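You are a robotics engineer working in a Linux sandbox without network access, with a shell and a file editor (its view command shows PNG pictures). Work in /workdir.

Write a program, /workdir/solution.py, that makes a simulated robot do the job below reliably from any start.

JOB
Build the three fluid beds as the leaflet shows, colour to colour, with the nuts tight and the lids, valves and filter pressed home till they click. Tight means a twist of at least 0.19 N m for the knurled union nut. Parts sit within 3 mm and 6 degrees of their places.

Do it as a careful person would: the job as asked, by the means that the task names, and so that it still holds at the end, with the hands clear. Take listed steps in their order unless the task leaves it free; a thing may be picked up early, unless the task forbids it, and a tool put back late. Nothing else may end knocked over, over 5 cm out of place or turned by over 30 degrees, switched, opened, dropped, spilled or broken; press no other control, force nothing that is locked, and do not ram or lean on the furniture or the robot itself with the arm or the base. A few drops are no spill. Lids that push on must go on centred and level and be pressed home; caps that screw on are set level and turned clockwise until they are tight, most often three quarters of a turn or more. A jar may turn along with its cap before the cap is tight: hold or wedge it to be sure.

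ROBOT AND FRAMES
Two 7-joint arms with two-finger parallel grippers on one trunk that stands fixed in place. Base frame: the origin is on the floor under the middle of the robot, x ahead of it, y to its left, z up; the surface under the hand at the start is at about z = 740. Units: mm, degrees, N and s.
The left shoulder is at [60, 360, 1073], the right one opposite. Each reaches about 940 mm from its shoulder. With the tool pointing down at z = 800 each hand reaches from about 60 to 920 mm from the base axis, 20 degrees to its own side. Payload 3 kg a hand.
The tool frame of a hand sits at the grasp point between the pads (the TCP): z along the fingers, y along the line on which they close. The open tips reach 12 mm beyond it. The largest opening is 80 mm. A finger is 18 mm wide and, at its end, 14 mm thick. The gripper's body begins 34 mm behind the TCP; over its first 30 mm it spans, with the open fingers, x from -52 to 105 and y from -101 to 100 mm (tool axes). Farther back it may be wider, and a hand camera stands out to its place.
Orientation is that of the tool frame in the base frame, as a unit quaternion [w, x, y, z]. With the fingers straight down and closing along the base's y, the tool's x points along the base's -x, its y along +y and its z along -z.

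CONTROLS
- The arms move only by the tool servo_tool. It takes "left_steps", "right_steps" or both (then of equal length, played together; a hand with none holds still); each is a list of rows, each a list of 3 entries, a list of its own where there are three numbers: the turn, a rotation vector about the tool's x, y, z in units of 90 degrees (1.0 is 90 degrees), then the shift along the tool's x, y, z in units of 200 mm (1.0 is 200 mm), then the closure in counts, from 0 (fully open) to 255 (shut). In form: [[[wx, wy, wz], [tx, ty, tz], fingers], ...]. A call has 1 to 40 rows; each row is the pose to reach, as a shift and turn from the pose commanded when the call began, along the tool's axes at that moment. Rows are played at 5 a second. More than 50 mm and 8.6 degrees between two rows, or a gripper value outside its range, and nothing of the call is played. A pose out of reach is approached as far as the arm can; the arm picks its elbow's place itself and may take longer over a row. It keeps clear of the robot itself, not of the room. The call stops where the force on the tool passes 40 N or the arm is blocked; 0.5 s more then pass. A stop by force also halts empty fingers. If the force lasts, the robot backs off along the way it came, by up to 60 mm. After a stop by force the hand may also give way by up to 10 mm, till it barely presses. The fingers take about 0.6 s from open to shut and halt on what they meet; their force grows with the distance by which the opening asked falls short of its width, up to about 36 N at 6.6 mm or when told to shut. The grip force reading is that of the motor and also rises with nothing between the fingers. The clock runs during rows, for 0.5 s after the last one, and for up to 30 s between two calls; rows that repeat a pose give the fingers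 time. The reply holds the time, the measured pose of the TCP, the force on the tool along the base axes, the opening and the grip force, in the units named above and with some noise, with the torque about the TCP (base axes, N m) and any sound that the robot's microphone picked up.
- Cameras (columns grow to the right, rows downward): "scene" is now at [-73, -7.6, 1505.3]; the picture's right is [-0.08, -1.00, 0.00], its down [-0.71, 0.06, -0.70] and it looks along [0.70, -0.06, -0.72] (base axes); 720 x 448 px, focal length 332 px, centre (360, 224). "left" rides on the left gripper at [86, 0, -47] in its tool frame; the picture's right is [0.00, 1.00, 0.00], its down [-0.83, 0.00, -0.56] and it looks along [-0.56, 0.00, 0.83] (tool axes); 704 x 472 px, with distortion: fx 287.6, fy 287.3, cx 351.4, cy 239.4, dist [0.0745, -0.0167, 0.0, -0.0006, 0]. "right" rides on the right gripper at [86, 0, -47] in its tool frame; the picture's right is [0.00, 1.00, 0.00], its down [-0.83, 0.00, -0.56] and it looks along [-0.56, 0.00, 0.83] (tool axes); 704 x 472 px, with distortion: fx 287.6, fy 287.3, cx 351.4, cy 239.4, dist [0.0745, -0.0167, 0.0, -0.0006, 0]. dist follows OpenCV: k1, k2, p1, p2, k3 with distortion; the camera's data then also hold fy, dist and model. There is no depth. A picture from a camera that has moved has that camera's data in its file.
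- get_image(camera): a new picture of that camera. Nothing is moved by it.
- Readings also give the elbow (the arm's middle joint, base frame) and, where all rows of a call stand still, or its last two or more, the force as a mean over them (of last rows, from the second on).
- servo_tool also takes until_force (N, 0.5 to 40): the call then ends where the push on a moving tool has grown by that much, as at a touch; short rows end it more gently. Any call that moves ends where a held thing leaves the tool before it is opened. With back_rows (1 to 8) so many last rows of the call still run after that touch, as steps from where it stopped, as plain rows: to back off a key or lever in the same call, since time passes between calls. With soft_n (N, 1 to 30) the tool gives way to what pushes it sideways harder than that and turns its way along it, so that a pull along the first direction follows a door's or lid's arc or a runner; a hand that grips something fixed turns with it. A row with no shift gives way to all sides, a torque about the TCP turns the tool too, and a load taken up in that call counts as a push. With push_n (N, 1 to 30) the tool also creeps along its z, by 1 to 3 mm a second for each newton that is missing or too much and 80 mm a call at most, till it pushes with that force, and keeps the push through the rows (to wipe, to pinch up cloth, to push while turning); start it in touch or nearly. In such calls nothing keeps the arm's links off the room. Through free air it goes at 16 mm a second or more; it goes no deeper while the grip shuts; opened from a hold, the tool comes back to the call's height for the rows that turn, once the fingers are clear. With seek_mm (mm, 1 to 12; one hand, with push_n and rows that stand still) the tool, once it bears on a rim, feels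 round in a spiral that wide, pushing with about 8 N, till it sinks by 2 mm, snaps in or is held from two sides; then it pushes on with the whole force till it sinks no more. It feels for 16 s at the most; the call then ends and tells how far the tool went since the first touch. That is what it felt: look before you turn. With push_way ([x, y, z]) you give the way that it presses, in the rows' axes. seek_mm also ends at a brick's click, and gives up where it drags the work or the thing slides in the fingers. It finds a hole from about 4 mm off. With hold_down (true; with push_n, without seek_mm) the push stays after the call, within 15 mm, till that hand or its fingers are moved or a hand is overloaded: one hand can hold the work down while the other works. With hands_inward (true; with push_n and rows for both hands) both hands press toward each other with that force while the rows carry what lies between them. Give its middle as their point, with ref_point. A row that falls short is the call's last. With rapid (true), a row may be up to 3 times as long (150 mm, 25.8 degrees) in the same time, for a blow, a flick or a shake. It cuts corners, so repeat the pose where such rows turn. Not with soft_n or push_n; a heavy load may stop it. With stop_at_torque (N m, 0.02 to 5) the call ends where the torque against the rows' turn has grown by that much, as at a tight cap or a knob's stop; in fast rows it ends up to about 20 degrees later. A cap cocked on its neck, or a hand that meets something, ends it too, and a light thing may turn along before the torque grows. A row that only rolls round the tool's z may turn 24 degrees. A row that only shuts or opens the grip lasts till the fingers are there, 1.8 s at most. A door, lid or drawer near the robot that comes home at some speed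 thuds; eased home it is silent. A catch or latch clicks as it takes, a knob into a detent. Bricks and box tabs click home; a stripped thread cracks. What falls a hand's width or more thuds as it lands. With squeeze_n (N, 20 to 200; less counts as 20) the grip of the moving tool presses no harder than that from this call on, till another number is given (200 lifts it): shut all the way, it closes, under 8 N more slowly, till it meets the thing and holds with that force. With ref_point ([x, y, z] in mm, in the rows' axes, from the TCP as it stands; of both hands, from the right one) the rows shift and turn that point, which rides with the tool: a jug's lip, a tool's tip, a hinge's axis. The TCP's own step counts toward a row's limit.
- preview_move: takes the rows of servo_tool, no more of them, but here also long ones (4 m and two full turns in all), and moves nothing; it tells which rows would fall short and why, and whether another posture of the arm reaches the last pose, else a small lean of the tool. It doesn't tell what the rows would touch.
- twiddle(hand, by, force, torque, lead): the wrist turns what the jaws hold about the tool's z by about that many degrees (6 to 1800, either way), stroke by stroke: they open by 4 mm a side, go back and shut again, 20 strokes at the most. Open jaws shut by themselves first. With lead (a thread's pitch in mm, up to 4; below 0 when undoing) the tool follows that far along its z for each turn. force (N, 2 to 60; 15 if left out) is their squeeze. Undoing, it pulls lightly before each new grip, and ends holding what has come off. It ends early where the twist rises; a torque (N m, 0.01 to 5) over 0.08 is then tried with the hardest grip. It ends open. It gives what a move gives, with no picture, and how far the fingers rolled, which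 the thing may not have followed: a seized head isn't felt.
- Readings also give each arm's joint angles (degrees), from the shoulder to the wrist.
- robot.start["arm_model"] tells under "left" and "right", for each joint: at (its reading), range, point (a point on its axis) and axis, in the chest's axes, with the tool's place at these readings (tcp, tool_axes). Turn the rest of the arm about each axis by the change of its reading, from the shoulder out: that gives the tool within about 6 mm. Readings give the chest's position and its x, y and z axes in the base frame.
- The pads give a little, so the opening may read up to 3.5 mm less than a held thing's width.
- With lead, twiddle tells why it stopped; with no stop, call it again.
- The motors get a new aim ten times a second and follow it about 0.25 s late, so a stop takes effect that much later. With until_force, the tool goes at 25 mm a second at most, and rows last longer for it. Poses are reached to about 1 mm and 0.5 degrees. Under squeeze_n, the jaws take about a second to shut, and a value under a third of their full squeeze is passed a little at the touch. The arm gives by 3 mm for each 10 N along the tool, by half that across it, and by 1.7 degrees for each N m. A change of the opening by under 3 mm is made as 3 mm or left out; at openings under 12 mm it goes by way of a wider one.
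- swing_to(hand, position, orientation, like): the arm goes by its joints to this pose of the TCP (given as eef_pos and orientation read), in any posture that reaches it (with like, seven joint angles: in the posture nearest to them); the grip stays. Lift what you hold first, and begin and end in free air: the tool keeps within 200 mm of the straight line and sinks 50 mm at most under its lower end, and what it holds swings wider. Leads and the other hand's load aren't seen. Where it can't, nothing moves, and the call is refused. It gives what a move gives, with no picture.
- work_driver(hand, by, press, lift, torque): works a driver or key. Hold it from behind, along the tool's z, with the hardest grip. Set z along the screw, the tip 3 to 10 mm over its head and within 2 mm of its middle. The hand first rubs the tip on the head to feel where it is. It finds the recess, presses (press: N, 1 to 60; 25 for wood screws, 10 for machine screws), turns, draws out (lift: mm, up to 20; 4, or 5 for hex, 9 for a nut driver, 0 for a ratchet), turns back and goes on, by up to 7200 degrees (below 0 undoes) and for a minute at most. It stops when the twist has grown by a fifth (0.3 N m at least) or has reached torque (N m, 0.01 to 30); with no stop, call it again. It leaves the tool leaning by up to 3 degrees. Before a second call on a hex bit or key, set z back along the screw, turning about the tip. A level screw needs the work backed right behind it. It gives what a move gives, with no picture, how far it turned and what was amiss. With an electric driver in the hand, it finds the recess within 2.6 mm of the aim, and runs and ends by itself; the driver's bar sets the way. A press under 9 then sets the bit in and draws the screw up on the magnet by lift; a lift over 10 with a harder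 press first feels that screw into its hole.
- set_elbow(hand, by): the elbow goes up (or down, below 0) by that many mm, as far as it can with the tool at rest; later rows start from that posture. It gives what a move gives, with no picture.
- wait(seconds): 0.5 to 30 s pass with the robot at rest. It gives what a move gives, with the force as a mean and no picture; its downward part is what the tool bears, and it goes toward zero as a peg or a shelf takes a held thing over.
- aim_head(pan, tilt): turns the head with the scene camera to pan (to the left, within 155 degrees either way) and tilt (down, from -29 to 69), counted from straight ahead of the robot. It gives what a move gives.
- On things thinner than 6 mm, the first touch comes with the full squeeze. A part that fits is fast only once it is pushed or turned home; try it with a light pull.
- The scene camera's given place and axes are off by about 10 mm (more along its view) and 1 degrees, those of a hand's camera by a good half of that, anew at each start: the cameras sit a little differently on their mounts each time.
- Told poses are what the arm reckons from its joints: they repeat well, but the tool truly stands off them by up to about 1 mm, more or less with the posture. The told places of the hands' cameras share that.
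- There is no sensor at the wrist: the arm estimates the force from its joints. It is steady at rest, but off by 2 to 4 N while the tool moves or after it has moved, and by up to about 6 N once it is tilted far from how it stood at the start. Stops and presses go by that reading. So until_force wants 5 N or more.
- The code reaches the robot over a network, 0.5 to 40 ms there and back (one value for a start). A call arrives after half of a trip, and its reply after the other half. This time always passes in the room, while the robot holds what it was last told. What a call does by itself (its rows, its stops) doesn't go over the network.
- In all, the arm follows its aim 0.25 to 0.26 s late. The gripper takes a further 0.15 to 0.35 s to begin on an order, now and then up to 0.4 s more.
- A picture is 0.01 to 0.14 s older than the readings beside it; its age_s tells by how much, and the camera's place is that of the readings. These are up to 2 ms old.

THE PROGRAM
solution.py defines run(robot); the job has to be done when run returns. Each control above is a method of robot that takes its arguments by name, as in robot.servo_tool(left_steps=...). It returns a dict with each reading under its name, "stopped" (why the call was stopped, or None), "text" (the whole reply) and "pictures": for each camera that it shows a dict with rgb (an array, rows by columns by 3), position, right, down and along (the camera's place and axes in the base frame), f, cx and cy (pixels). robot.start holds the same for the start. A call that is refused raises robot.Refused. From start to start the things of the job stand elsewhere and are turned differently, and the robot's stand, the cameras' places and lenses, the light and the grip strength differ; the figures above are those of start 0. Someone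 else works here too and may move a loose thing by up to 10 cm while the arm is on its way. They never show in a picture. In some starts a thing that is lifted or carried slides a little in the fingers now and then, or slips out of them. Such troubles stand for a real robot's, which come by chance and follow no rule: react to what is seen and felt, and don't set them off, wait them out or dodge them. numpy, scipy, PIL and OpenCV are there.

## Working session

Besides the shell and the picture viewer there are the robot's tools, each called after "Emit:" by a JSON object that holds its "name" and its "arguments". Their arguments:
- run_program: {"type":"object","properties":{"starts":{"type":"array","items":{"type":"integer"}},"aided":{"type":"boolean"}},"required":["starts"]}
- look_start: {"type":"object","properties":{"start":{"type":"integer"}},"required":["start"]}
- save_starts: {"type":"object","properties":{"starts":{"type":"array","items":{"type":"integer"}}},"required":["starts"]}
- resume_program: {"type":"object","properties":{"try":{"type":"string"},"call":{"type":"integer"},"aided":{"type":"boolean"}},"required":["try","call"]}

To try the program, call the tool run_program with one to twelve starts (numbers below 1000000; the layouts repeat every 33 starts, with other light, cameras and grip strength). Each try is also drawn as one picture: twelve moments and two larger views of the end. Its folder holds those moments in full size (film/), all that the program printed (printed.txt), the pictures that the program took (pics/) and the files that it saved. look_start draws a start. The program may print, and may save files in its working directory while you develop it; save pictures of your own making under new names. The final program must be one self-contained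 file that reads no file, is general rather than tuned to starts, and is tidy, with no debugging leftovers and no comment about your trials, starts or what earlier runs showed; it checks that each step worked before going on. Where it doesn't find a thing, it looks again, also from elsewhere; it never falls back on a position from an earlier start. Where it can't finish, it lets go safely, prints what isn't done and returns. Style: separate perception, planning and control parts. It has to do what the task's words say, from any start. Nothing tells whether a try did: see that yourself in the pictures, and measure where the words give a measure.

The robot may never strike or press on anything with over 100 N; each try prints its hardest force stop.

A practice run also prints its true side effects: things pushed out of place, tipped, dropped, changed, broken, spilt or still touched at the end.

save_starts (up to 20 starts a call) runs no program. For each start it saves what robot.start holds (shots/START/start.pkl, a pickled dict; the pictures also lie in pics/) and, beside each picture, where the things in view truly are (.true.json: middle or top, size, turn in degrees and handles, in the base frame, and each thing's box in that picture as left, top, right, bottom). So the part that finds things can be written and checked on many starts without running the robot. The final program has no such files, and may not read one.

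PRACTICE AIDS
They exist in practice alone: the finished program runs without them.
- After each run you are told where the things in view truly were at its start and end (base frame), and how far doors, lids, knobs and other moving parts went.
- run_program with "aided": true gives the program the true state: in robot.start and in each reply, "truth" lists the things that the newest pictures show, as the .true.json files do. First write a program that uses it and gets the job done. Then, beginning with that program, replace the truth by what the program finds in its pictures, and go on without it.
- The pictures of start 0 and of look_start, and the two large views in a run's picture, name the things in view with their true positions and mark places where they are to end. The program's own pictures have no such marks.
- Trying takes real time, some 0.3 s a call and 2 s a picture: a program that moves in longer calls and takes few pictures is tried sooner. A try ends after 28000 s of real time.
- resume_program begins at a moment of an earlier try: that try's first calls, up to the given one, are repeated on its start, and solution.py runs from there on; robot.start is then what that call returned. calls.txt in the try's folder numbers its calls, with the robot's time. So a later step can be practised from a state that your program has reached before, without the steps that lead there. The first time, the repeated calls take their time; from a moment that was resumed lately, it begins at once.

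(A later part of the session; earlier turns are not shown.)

```bash
cd /workdir && cat dev/src/c_manifold.py dev/src/e_reach.py
```

```text
# ======================================================================================
# Perception: the manifold, which is also the cameras' calibration target
# ======================================================================================

def plate_corners(margin=0.0, z=0.0):
    (x0, x1), (y0, y1) = PLATE_X, PLATE_Y
    return np.array([[x0 - margin, y0 - margin, z], [x1 + margin, y0 - margin, z],
                     [x1 + margin, y1 + margin, z], [x0 - margin, y1 + margin, z]])


def plate_border(margin=0.0, count=30):
    corners = plate_corners(margin)
    share = np.linspace(0.05, 0.95, count)[:, None]
    sides = list(zip(corners, np.roll(corners, -1, 0)))
    return (np.vstack([a + (b - a) * share for a, b in sides]),
            np.vstack([np.tile(unit(b - a), (count, 1)) for a, b in sides]))


def best_frame(score, around, span, step, yaws):
    """The level frame near `around` that gets the highest score(origins, rotation)."""
    xs, ys = (np.arange(-s, s + 0.1, step) for s in span)
    origins = around + np.array([[x, y, 0.0] for x in xs for y in ys])
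    scores = np.array([score(origins[:, None], turn(UP, yaw)) for yaw in yaws])
    i, j = np.unravel_index(scores.argmax(), scores.shape)
    return Frame(origins[j], float(yaws[i])), float(scores[i, j])


def spot_manifold(view):
    """Rough frame of the manifold in a wide view: a dark plate with three coloured collars."""
    (x0, _), (y0, y1) = PLATE_X, PLATE_Y
    inside = np.array([[x, y, 0] for x in (x0 + 8, x0 + 35) for y in np.linspace(y0 + 8, y1 - 8, 12)]
                      + [[x, y, 0] for x in (-20, 5, 30) for y in (y0 + 8, y0 + 35)])
    outside = plate_border(22, 8)[0]
    collars = np.vstack([circle(np.array([0, y, 0]), 31, 16)[0][5:12] for y in SOCKET_Y])
    dark = np.maximum(likeness(view, "grey"), likeness(view, "black"))
    vivid = np.max([likeness(view, colour) for colour in BED_COLOURS], 0)

    def score(origins, rotation):
        def mean(image, points):
            return view.lookup(image, view.project(origins + points @ rotation.T)).mean(1)
        return mean(dark, inside) - mean(dark, outside) + mean(vivid, collars)

    centre = np.array([640.0, 0.0, TABLE_Z + PLATE_HEIGHT])
    frame, merit = best_frame(score, centre, (240, 420), 6, np.arange(-30, 31, 5))
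    return frame if merit > 0.7 else None


def find_holes(view, frame, span, yaw_span):
    """Pixels of the plate's four holes, sought as one pattern near `frame`; None if it isn't there."""
    grey = cv2.GaussianBlur(view.tone.mean(2), (0, 0), 1.0)
    cores = np.array([circle(centre, 0.4 * radius, 4)[0] for centre, radius in HOLES])
    rims = np.array([circle(centre, radius + 4, 8)[0] for centre, radius in HOLES])

    def contrast(origins, rotation, which):
        def values(points):
            return view.lookup(grey, view.project(origins + points[which] @ rotation.T))
        return values(rims).min(1) - values(cores).mean(1)

    def score(origins, rotation):
        return np.mean([np.clip(contrast(origins, rotation, k), -0.1, 0.5) for k in range(4)], 0)

    yaws = frame.yaw + np.arange(-yaw_span, yaw_span + 0.1, 1.0)
    found, merit = best_frame(score, frame.origin, (span, span), 2, yaws)
    if merit < 0.1:
        return None
    pixels = []
    for k, (centre, _) in enumerate(HOLES):
        own, depth = best_frame(lambda o, r: contrast(o, r, k), found.origin, (8, 8), 0.5, [found.yaw])
        point = own.to_base(centre)
        pixels.append(view.project(point) if depth > 0.15 and view.sees(point) else [np.nan] * 2)
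    return np.array(pixels) if np.isfinite(pixels).all(1).sum() >= 3 else None


def frame_from_holes(view, pixels, z):
    seen = np.isfinite(pixels).all(1)
    found, model = view.ground(pixels[seen], z), np.array([centre for centre, _ in HOLES])[seen]
    a, b = model - model.mean(0), found - found.mean(0)
    yaw = float(np.degrees(np.arctan2(np.cross(a, b)[:, 2].sum(), (a * b).sum())))
    return Frame(found.mean(0) - turn(UP, yaw) @ model.mean(0), yaw)


def sockets_of(frame):
    return [Body("socket", frame.to_base([0, y, SOCKET_HEIGHT])) for y in SOCKET_Y]


def manifold_outline(frame, eye):
    curves = [circle(centre, radius, 20) for centre, radius in HOLES] + [plate_border()]
    for y in SOCKET_Y:
        curves += [circle(np.array([0, y, 0]), COLLAR_RADIUS, 40)]
        curves += [circle(np.array([0, y, SOCKET_HEIGHT]), r, 40) for r in SHAPES["socket"][0][2:4]]
    points = frame.to_base(np.vstack([c[0] for c in curves]))
    tangents = np.vstack([c[1] for c in curves]) @ turn(UP, frame.yaw).T
    shown = ~hidden(points, eye, sockets_of(frame))
    return points[shown], tangents[shown]


def calibrate(views, holes, frame):
    """Fits the manifold's frame and one hand camera's mount to views from several sides.

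    Gives both and the share of the outline that then lies on an edge.
    """
    frame, mount = replace(frame), np.zeros(6)
    weight = 1 / np.r_[[100.0] * 3, 1.0, [20.0] * 3, [0.04] * 3] ** 2

    def hole_offsets(view, pixels):
        seen = np.isfinite(pixels).all(1)
        points = frame.to_base([centre for centre, _ in HOLES])[seen]
        here = view.project(points)
        gain = np.stack([(view.project(points + 0.1 * e) - here) * 10 for e in np.eye(3)], -1)
        return np.repeat(points, 2, 0), (pixels[seen] - here).ravel(), gain.reshape(-1, 3)

    def edge_offsets(view, reach):
        points, tangents = manifold_outline(frame, view.place)
        offset, gain, good = view.find_edges(points, tangents, reach)
        return points[good], offset[good], gain[good]

    for reach, scale in [(0, 20), (0, 6), (0, 3), (4, 2), (3, 1.2), (2, 0.8), (2, 0.6), (2, 0.6)]:
        rows, offsets = [], []
        for view, pixels in zip(views, holes):
            view.remount(mount)
            points, offset, gain = edge_offsets(view, reach) if reach else hole_offsets(view, pixels)
            rows.append(np.column_stack([gain, np.cross(points - frame.origin, gain)[:, 2], -gain @ view.axes,
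                                         -np.cross(points - view.place, gain) @ view.axes]))
            offsets.append(offset)
        offsets = np.concatenate(offsets)
        step = robust_step(np.vstack(rows), offsets, scale, weight * (1 if reach else 9),
                           np.r_[np.zeros(4), -mount])
        frame = Frame(frame.origin + step[:3], frame.yaw + float(np.degrees(step[3])))
        mount = mount + step[4:]
    for view in views:
        view.remount(mount)
    return frame, mount, float(np.mean(np.abs(offsets) < 0.8))


def collar_colours(views, frame):
    """The colour round each socket, in the order of SOCKET_Y."""
    votes = np.zeros((3, 3))
    for view in views:
        for i, y in enumerate(SOCKET_Y):
            pixels = view.project(frame.to_base(circle(np.array([0, y, 0]), 32, 24)[0]))
            votes[i] += [view.lookup(likeness(view, colour), pixels).mean() for colour in BED_COLOURS]
    order = max(permutations(range(3)), key=lambda p: votes[range(3), p].sum())
    return [BED_COLOURS[k] for k in order]


# ======================================================================================
# Planning: reach
# ======================================================================================

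TOOL_DOWN = np.diag([-1.0, 1.0, -1.0])


def tool_rotation(yaw=0.0, lean=0.0):
    """Fingers down and closing level. A positive lean lowers the camera's side of the hand."""
    return turn(UP, yaw) @ turn([0, 1, 0], -lean) @ TOOL_DOWN


def tool_yaw(rotation):
    return heading(rotation[:, 1]) - 90.0


class Reach:
    """One arm's kinematics."""

    WRIST_BEHIND, WRIST_ASIDE = 207.0, 88.0
    STRETCH = (300.0, 708.0)
    ROLL = (-182.0, 80.0)

    def __init__(self, start, side):
        model, chest = start["arm_model"][side], np.array(start["chest position"], float)
        self.sign = 1.0 if side == "left" else -1.0
        self.rest = np.array(model["at"], float)
        self.low, self.high = np.array(model["range"], float).T
        self.points, self.axes = np.array(model["point"]) + chest, unit(model["axis"])
        self.tcp, self.tool = np.array(model["tcp"]) + chest, np.array(model["tool_axes"]).T
        self.shoulder = self.points[0]

    def roll(self, position, yaw):
        """About the last joint's angle at this yaw."""
        return wrap(self.sign * (yaw - heading(position - self.shoulder)) + 45.0) - 45.0

    def unwound_yaw(self, position, rotation):
        """The yaw, counted so that a steady change of it never passes the last joint's stop."""
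        return heading(position - self.shoulder) + self.sign * self.roll(position, tool_yaw(rotation))

    def stretch(self, position, rotation):
        along = rotation[:, 2]
        arm = position - self.WRIST_BEHIND * along - self.shoulder
        return float(np.linalg.norm(arm - self.WRIST_ASIDE * unit(arm - along * (arm @ along))))

    def allows(self, position, rotation):
        return (self.STRETCH[0] < self.stretch(position, rotation) < self.STRETCH[1]
                and self.ROLL[0] < self.roll(position, tool_yaw(rotation)) < self.ROLL[1])

    def forward(self, joints):
        steps = Rotation.from_rotvec(self.axes * np.radians(joints - self.rest)[:, None]).as_matrix()
        rotation, shift = np.eye(3), np.zeros(3)
        points, axes = np.zeros((7, 3)), np.zeros((7, 3))
        for i in range(7):
            points[i], axes[i] = rotation @ self.points[i] + shift, rotation @ self.axes[i]
            rotation = rotation @ steps[i]
            shift = points[i] - rotation @ self.points[i]
        return rotation @ self.tcp + shift, rotation @ self.tool, points, axes

    def posture(self, position, rotation, seed=None):
        """Joint angles for a pose, elbow high and far from the stops, and the least margin left."""
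        if seed is None:
            seed = [-self.sign * heading(position - self.shoulder), 30, 0, 100, 0, 45,
                    self.roll(position, tool_yaw(rotation))]
        joints = np.array(seed, float)
        for remaining in range(70, 0, -1):
            tcp, tool, points, axes = self.forward(joints)
            error = np.r_[position - tcp, 200 * Rotation.from_matrix(rotation @ tool.T).as_rotvec()]
            jacobian = np.vstack([np.cross(axes, tcp - points).T, 200 * axes.T])
            step = np.degrees(jacobian.T @ np.linalg.solve(jacobian @ jacobian.T + 100 * np.eye(6), error))
            if remaining > 5:
                wish = 30 * (np.exp((self.low - joints) / 20) - np.exp((joints - self.high) / 20))
                wish[[2, 4]] -= 0.1 * joints[[2, 4]]
                free = np.linalg.svd(jacobian)[2][-1]
                step += free * np.clip(free @ wish, -6, 6)
            joints += step * min(1.0, 15 / max(np.abs(step).max(), 1e-9))
        margin = float(np.minimum(joints - self.low, self.high - joints).min())
        return joints, (margin if np.linalg.norm(error) < 2 else -90.0)
```

```bash
cd /workdir && cat dev/src/g_arm.py dev/survey_run.py; cat dev/base0.py
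```

```text
# ======================================================================================
# Control
# ======================================================================================

class Arm:
    """One arm with its jaws and camera."""

    def __init__(self, robot, side):
        self.robot, self.side = robot, side
        self.reach = Reach(robot.start, side)
        self.mount = np.zeros(6)
        self._take(robot.start)
        self._aim_at_reading()
        self.closure = self._counts(self.width)

    def _take(self, reply):
        self.reply = reply
        w, x, y, z = reply[self.side + "_orientation"]
        self.position = np.array(reply[self.side + "_eef_pos"], float)
        self.rotation = Rotation.from_quat([x, y, z, w]).as_matrix()
        self.force = np.array(reply[self.side + "_contact_force"], float)
        self.moment = np.array(reply[self.side + "_moment"], float)
        self.joints = np.array(reply[self.side + "_joint angles"], float)
        self.width = float(reply[self.side + "_width"])

    def _aim_at_reading(self):
        self.aim, self.aim_rotation = self.position.copy(), self.rotation.copy()

    @staticmethod
    def _counts(opening):
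        return int(np.clip(round((80 - opening) / 80 * 255), 0, 255))

    def _play(self, poses, **options):
        """Plays up to one call's worth of poses; gives why it stopped, or None."""
        rows = [[(Rotation.from_matrix(self.aim_rotation.T @ rotation).as_rotvec() / (np.pi / 2)).tolist(),
                 (self.aim_rotation.T @ (position - self.aim) / 200).tolist(), self.closure]
                for position, rotation in poses]
        self._take(self.robot.servo_tool(**{self.side + "_steps": rows}, **options))
        self.aim, self.aim_rotation = poses[-1]
        stopped = self.reply["stopped"] or ("out of reach" if "out of reach" in self.reply["text"] else None)
        lag = np.linalg.norm(self.position - self.aim)
        if stopped or lag > 1.5 + 0.6 * np.linalg.norm(self.force):
            self._aim_at_reading()
        return stopped

    def _between(self, start, end, pace, spin):
        (p0, r0), (p1, r1) = start, end
        yaw0, yaw1 = self.reach.unwound_yaw(p0, r0), self.reach.unwound_yaw(p1, r1)
        lean0 = turn(UP, -yaw0) @ r0
        change = Rotation.from_matrix(turn(UP, -yaw1) @ r1 @ lean0.T).as_rotvec()
        angle = np.hypot(yaw1 - yaw0, np.degrees(np.linalg.norm(change)))
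        count = max(1, int(np.ceil(max(np.linalg.norm(p1 - p0) / pace, angle / spin))))
        return [(p0 + (p1 - p0) * s,
                 turn(UP, yaw0 + (yaw1 - yaw0) * s) @ Rotation.from_rotvec(change * s).as_matrix() @ lean0)
                for s in np.arange(1, count + 1) / count]

    def follow(self, waypoints, pace=40.0, spin=8.0, rest=0, **options):
        """Goes straight from waypoint to waypoint, `pace` mm a row; gives why it stopped, or None."""
        poses = [(self.aim, self.aim_rotation)]
        for position, rotation in waypoints:
            poses += self._between(poses[-1], (np.asarray(position, float), rotation), pace, spin)
        poses = poses[1:] + poses[-1:] * rest
        while poses:
            count = 1
            while count < min(40, len(poses)) and np.trace(self.aim_rotation.T @ poses[count][1]) > -0.9:
                count += 1
            stopped = self._play(poses[:count], **options)
            if stopped:
                return stopped
            poses = poses[count:]
        return None

    def move(self, position, rotation=None, **options):
        """A move that is expected to meet nothing."""
        stopped = self.follow([(position, self.aim_rotation if rotation is None else rotation)], **options)
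        if stopped:
            raise Trouble(f"the {self.side} arm was stopped: {stopped}")

    def swing(self, position, rotation, joints):
        x, y, z, w = Rotation.from_matrix(rotation).as_quat()
        try:
            self._take(self.robot.swing_to(hand=self.side, position=[float(v) for v in position],
                                           orientation=[float(v) for v in (w, x, y, z)],
                                           like=[float(v) for v in joints]))
        except self.robot.Refused:
            return False
        self._aim_at_reading()
        return not self.reply["stopped"]

    def look(self):
        picture = self.robot.get_image(camera=self.side)["pictures"][self.side]
        return View(picture, self.mount, (self.position, self.rotation, self.width))


import pickle
REC=[]
def rec(arm,tag):
    r=arm.robot.get_image(camera=arm.side); REC.append(dict(tag=tag,side=arm.side,pic=r['pictures'][arm.side],tool=(arm.position,arm.rotation,arm.width),truth=r.get('truth'),joints=arm.joints))
    return View(REC[-1]['pic'],arm.mount,REC[-1]['tool'])
CAMERA=np.array([86,0,-47.]); SIGHT=direction(180,67)
def view_pose(arm,target,dist,yaw,lean):
    for l in np.arange(lean,lean+41,5):
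        R=tool_rotation(yaw,l); p=target-R@(CAMERA+SIGHT*dist)
        if arm.reach.allows(p,R): return p,R
    print('unreach',arm.side,target)
def run(robot):
    arms=[Arm(robot,s) for s in('left','right')]
    def park(a): a.move(np.array([420,400*a.reach.sign,1050.]),TOOL_DOWN)
    for a in arms: park(a)
    r=robot.get_image(camera='scene'); REC.append(dict(tag='scene',pic=r['pictures']['scene'],truth=r.get('truth')))
    fr=spot_manifold(View(r['pictures']['scene'])); print(fr)
    robot.aim_head(pan=150,tilt=-29); robot.get_image(camera='scene')
    try:
      for a in arms:
        sg=a.reach.sign; V=[];H=[]
        for yaw,lean,dist in [(0,-20,260),(35,-15,200),(0,15,210),(-45,-15,190),(-95,0,230),(-135,0,230)]:
            a.move(*view_pose(a,fr.to_base([-35,-20,0]),dist,fr.yaw+yaw*sg,lean),rest=2); v=rec(a,'cal')
            h=find_holes(v,fr,*((60,8) if not V else (30,2)))
            if h is None: print('noholes'); continue
            if not V: fr=frame_from_holes(v,h,fr.origin[2])
            V.append(v);H.append(h)
        fr,a.mount,q=calibrate(V,H,fr); print(fr,np.round(a.mount,3),round(q,2)); REC.append(dict(tag='calib',side=a.side,frame=(fr.origin,fr.yaw),mount=a.mount))
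        for x,y in [(-150,110),(30,110),(170,110),(170,340),(10,340),(-150,340)]:
            ps=view_pose(a,fr.to_base([x,y*sg-50,-28]),300,0,-20)
            if ps: a.move(*ps,rest=1); rec(a,'survey')
        park(a)
    finally: pickle.dump(REC,open('rec.pkl','wb'))
import numpy as np, cv2, pickle, time
from scipy.spatial.transform import Rotation as Rot
np.set_printoptions(precision=2,suppress=True,linewidth=170)
def rot(axis, deg):
    a=np.asarray(axis,float); return Rot.from_rotvec(a/np.linalg.norm(a)*np.radians(deg)).as_matrix()
DOWN=np.diag([-1.,1.,-1.]); Z=np.array([0,0,1.])
def tool_rot(yaw=0., pitch=0.):
    return rot([0,0,1],yaw)@rot([0,1,0],-pitch)@DOWN
OUT=[]
class Arm:
    def __init__(s, robot, side, grip=None):
        s.r=robot; s.side=side; s.last=robot.start if 'clock' in robot.start else robot.wait(seconds=.5)
        s.p,s.R=s.meas(); s.grip=int(round((80-s.width)/80*255)) if grip is None else grip
    def meas(s):
        q=s.last[s.side+'_orientation']
        return np.array(s.last[s.side+'_eef_pos'],float), Rot.from_quat([q[1],q[2],q[3],q[0]]).as_matrix()
    @property
    def width(s): return s.last[s.side+'_width']
    @property
    def force(s): return np.array(s.last[s.side+'_contact_force'])
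    @property
    def moment(s): return np.array(s.last[s.side+'_moment'])
    def extra(s): return [l for l in s.last['text'].split('\n') if not l.startswith(('left_','right_','chest','head','clock','left joints','right joints'))]
    def say(s,t=''): print(t,s.meas()[0],'F',s.force,'M',s.moment,'w',s.width,s.last[s.side+'_gripper_force'],s.last['stopped'] or '',*s.extra())
    def move(s,p=None,R=None,step=40.,astep=8.,grip=None,hold=0,**kw):
        p=s.p if p is None else np.asarray(p,float); R=s.R if R is None else R
        g=s.grip if grip is None else grip
        while True:
            dp=s.R.T@(p-s.p); w=np.degrees(Rot.from_matrix(s.R.T@R).as_rotvec())
            n=max(1,int(np.ceil(max(np.linalg.norm(dp)/step,np.linalg.norm(w)/astep))))
            m=min(n,40-hold)
            rows=[[(w*(i+1)/n/90).tolist(),(dp*(i+1)/n/200).tolist(),g] for i in range(m)]
            if m==n: rows+=[rows[-1]]*hold
            s.last=s.r.servo_tool(**{s.side+'_steps':rows},**kw); s.grip=g
            s.p=s.p+s.R@dp*m/n; s.R=s.R@Rot.from_rotvec(np.radians(w*m/n)).as_matrix()
            short='out of reach' in s.last['text']
            if short: s.say('SHORT')
            if s.last['stopped'] or short or 'push_n' in kw or 'soft_n' in kw or np.abs(s.err()[0]).max()>12:
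                s.p,s.R=s.meas(); return s.last
            if m==n: return s.last
    def exact(s,p,R=None,n=4,tol=.25,**kw):
        R=s.R if R is None else R; p=np.array(p,float); s.move(p,R,hold=3,**kw)
        for i in range(n):
            mp,mR=s.meas()
            if np.abs(mp-p).max()<tol: break
            s.move(s.p+.7*(p-mp),hold=2)
        return s.meas()[0]-p
    def jaws(s,w,**kw): return s.move(grip=int(round((80-w)/80*255)),hold=2,**kw)
    def err(s):
        p,R=s.meas(); return np.round(p-s.p,2), np.round(np.degrees(Rot.from_matrix(R@s.R.T).as_rotvec()),2)
    def pic(s,tag=''): 
        s.shot=s.r.get_image(camera=s.side); pic=s.shot['pictures'][s.side]
        OUT.append(dict(tag=tag,side=s.side,pic=pic,read={k:v for k,v in s.last.items() if k!='pictures'},truth=s.shot.get('truth')))
        return pic
def save(): pickle.dump(OUT,open('shots.pkl','wb'))

MAN=np.array([627.05,85.76,768.5])
def sock(k): return MAN+rot(Z,.32)@np.array([0,95.*k,0])
def pick(A,p,R,w0,w1=0,up=880,**kw):
    p=np.array(p,float); A.move([*A.p[:2],max(A.p[2],up)]); A.move([*p[:2],up],R,grip=int((80-w0)/80*255)); A.move(p+Z*15); A.exact(p,step=8); A.jaws(w1,**kw); A.move(hold=3); A.say('gripped'); A.move([*A.p[:2],up]); A.say('lifted'); A.pic('held')
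def creep(A,z,dz=1.,fmax=8):
    f0=A.force[2]
    while A.p[2]>z+.01:
        A.move(A.p-Z*min(dz,A.p[2]-z),hold=1); A.say(' c')
        if A.force[2]-f0>fmax: break
def look(A,c,pitch=-20,h=75):
    A.move([*A.p[:2],max(c[2]+h,A.p[2])]); A.move(c+[55,0,h],tool_rot(0,pitch),hold=1); A.pic('look')
    for t in A.shot['truth']:
        if np.hypot(*(np.array(t['centre'])-c)[:2])<25: print({k:v for k,v in t.items() if k not in('box','size')})
```

Emit:
{"name": "run_program", "arguments": {"starts": [0,1], "aided": true}}

```text
start 0: the program ran to its end; ended at 64 s after 55 calls; force stops 0; side effects: none; picture: runs/012_start0/film.png
truly, at the start (base frame, mm): porous disc middle [746.0, 100.0, 745.0], turned 138.0 degrees; sealing ring middle [517.0, 212.0, 744.0], turned 179.0 degrees; powder tube middle [726.0, -350.0, 771.0], turned -117.0 degrees; porous disc middle [675.0, 189.0, 745.0], turned -154.0 degrees; sealing ring middle [795.0, 178.0, 744.0], turned 143.0 degrees; powder tube middle [732.0, -222.0, 771.0], turned 163.0 degrees; porous disc middle [772.0, 403.0, 745.0], turned 10.0 degrees; sealing ring middle [544.0, 58.0, 744.0], turned -47.0 degrees; powder tube middle [837.0, -392.0, 771.0], turned 141.0 degrees; knurled union nut middle [585.0, -277.0, 749.0], turned 64.0 degrees; dust lid middle [500.0, -21.0, 747.0], turned 178.0 degrees; needle valve middle [654.0, 137.0, 748.0], turned 101.0 degrees; knurled union nut middle [540.0, -404.0, 749.0], turned -170.0 degrees; dust lid middle [798.0, 257.0, 747.0], turned 78.0 degrees; needle valve middle [536.0, 57.0, 752.0], turned 5.0 degrees; knurled union nut middle [650.0, -439.0, 749.0], turned 91.0 degrees
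truly, at the end (base frame, mm): porous disc middle [746.0, 100.0, 745.0], turned 138.0 degrees; sealing ring middle [517.0, 212.0, 744.0], turned 179.0 degrees; powder tube middle [726.0, -350.0, 771.0], turned -117.0 degrees; porous disc middle [675.0, 189.0, 745.0], turned -154.0 degrees; sealing ring middle [795.0, 178.0, 744.0], turned 143.0 degrees; powder tube middle [732.0, -222.0, 771.0], turned 163.0 degrees; porous disc middle [772.0, 403.0, 745.0], turned 10.0 degrees; sealing ring middle [544.0, 58.0, 744.0], turned -47.0 degrees; powder tube middle [837.0, -392.0, 771.0], turned 141.0 degrees; knurled union nut middle [585.0, -277.0, 749.0], turned 64.0 degrees; dust lid middle [500.0, -21.0, 747.0], turned 178.0 degrees; needle valve middle [654.0, 137.0, 748.0], turned 101.0 degrees; knurled union nut middle [540.0, -404.0, 749.0], turned -170.0 degrees; dust lid middle [798.0, 257.0, 747.0], turned 78.0 degrees; needle valve middle [536.0, 57.0, 752.0], turned 5.0 degrees; knurled union nut middle [650.0, -439.0, 749.0], turned 91.0 degrees
Frame(origin=array([664.,  -6., 768.]), yaw=0.0)
Frame(origin=array([676.18840719, -15.11755281, 767.36964979]), yaw=0.1253774726302163) [ 1.262e+00 -7.629e+00  4.859e+00 -0.000e+00  1.100e-02  5.000e-03] 0.94
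Frame(origin=array([677.11068217, -15.77429229, 767.56995782]), yaw=-0.07114750170445501) [-2.488e+00 -3.440e+00  9.976e+00 -4.000e-03 -1.300e-02 -0.000e+00] 0.94

start 1: the program ran to its end; ended at 65 s after 55 calls; force stops 0; side effects: none; picture: runs/012_start1/film.png
truly, at the start (base frame, mm): porous disc middle [516.0, 170.0, 745.0], turned 71.0 degrees; sealing ring middle [830.0, 255.0, 744.0], turned 67.0 degrees; powder tube middle [456.0, -468.0, 771.0], turned -160.0 degrees; porous disc middle [553.0, 295.0, 745.0], turned 138.0 degrees; sealing ring middle [746.0, 366.0, 744.0], turned 120.0 degrees; powder tube middle [588.0, -248.0, 771.0], turned -75.0 degrees; porous disc middle [799.0, 155.0, 745.0], turned -153.0 degrees; sealing ring middle [594.0, 184.0, 744.0], turned -109.0 degrees; powder tube middle [505.0, 25.0, 771.0], turned -51.0 degrees; knurled union nut middle [721.0, -314.0, 749.0], turned -30.0 degrees; dust lid middle [697.0, 55.0, 747.0], turned 88.0 degrees; needle valve middle [658.0, -208.0, 748.0], turned -8.0 degrees; knurled union nut middle [443.0, -167.0, 749.0], turned -116.0 degrees; dust lid middle [668.0, 231.0, 747.0], turned 106.0 degrees; needle valve middle [689.0, -150.0, 748.0], turned -120.0 degrees; knurled union nut middle [601.0, -393.0, 749.0], turned 48.0 degrees
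truly, at the end (base frame, mm): porous disc middle [516.0, 170.0, 745.0], turned 71.0 degrees; sealing ring middle [830.0, 255.0, 744.0], turned 67.0 degrees; powder tube middle [456.0, -468.0, 771.0], turned -160.0 degrees; porous disc middle [553.0, 295.0, 745.0], turned 138.0 degrees; sealing ring middle [746.0, 366.0, 744.0], turned 120.0 degrees; powder tube middle [588.0, -248.0, 771.0], turned -75.0 degrees; porous disc middle [799.0, 155.0, 745.0], turned -153.0 degrees; sealing ring middle [594.0, 184.0, 744.0], turned -109.0 degrees; powder tube middle [505.0, 25.0, 771.0], turned -51.0 degrees; knurled union nut middle [721.0, -314.0, 749.0], turned -30.0 degrees; dust lid middle [697.0, 55.0, 747.0], turned 88.0 degrees; needle valve middle [658.0, -208.0, 748.0], turned -8.0 degrees; knurled union nut middle [443.0, -167.0, 749.0], turned -116.0 degrees; dust lid middle [668.0, 231.0, 747.0], turned 106.0 degrees; needle valve middle [689.0, -150.0, 748.0], turned -120.0 degrees; knurled union nut middle [601.0, -393.0, 749.0], turned 48.0 degrees
Frame(origin=array([628.,   0., 768.]), yaw=0.0)
Frame(origin=array([627.67225621, -14.51040314, 767.96736909]), yaw=0.05725854321455187) [-3.130e-01 -1.404e+00 -9.141e+00  4.000e-03  1.600e-02 -1.000e-03] 0.94
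Frame(origin=array([625.98548458, -13.58390267, 767.38752673]), yaw=0.41158922104602874) [-3.707e+00  3.416e+00 -4.095e+00 -1.400e-02 -1.000e-03 -8.000e-03] 0.89
```

```bash
cd /workdir && ls runs/012_start0/pics | head -60 | tr '\n' ' '; cat dev/mont.py; rm -f /tmp/m.png; python dev/mont.py /tmp/m.png 3 0.8 1 $(ls runs/012_start0/pics/*_left.png | tail -6) $(ls runs/012_start0/pics/*_right.png | tail -6); du -sh runs/012_start0; df -h . | tail -1
```

```text
000_left.json 000_left.png 000_right.json 000_right.png 000_scene.json 000_scene.png 003_scene.json 003_scene.png 005_scene.json 005_scene.png 007_left.json 007_left.png 010_left.json 010_left.png 012_left.json 012_left.png 014_left.json 014_left.png 017_left.json 017_left.png 019_left.json 019_left.png 022_left.json 022_left.png 024_left.json 024_left.png 026_left.json 026_left.png 028_left.json 028_left.png 031_left.json 031_left.png 033_left.json 033_left.png 037_right.json 037_right.png 039_right.json 039_right.png 041_right.json 041_right.png 044_right.json 044_right.png 046_right.json 046_right.png 048_right.json 048_right.png 051_right.json 051_right.png 053_right.json 053_right.png 055_right.json 055_right.png 057_right.json 057_right.png 060_right.json 060_right.png 062_right.json 062_right.png import sys
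from PIL import Image
# usage: mont.py out cols scale rot180 files...
out,cols,sc,r=sys.argv[1],int(sys.argv[2]),float(sys.argv[3]),int(sys.argv[4])
ims=[]
for f in sys.argv[5:]:
    crop=None
    if ':' in f: f,c=f.split(':'); crop=tuple(map(int,c.split(',')))
    im=Image.open(f).convert('RGB')
    if crop: im=im.crop(crop)
    if r: im=im.rotate(180)
    ims.append(im.resize((int(im.width*sc),int(im.height*sc)),Image.LANCZOS))
w=max(i.width for i in ims);h=max(i.height for i in ims)
W=Image.new('RGB',(w*cols,h*((len(ims)+cols-1)//cols)))
for k,i in enumerate(ims): W.paste(i,(k%cols*w,k//cols*h))
W.save(out)
39M	runs/012_start0
/dev/vda        252G  1.8G   80G   3% /
```

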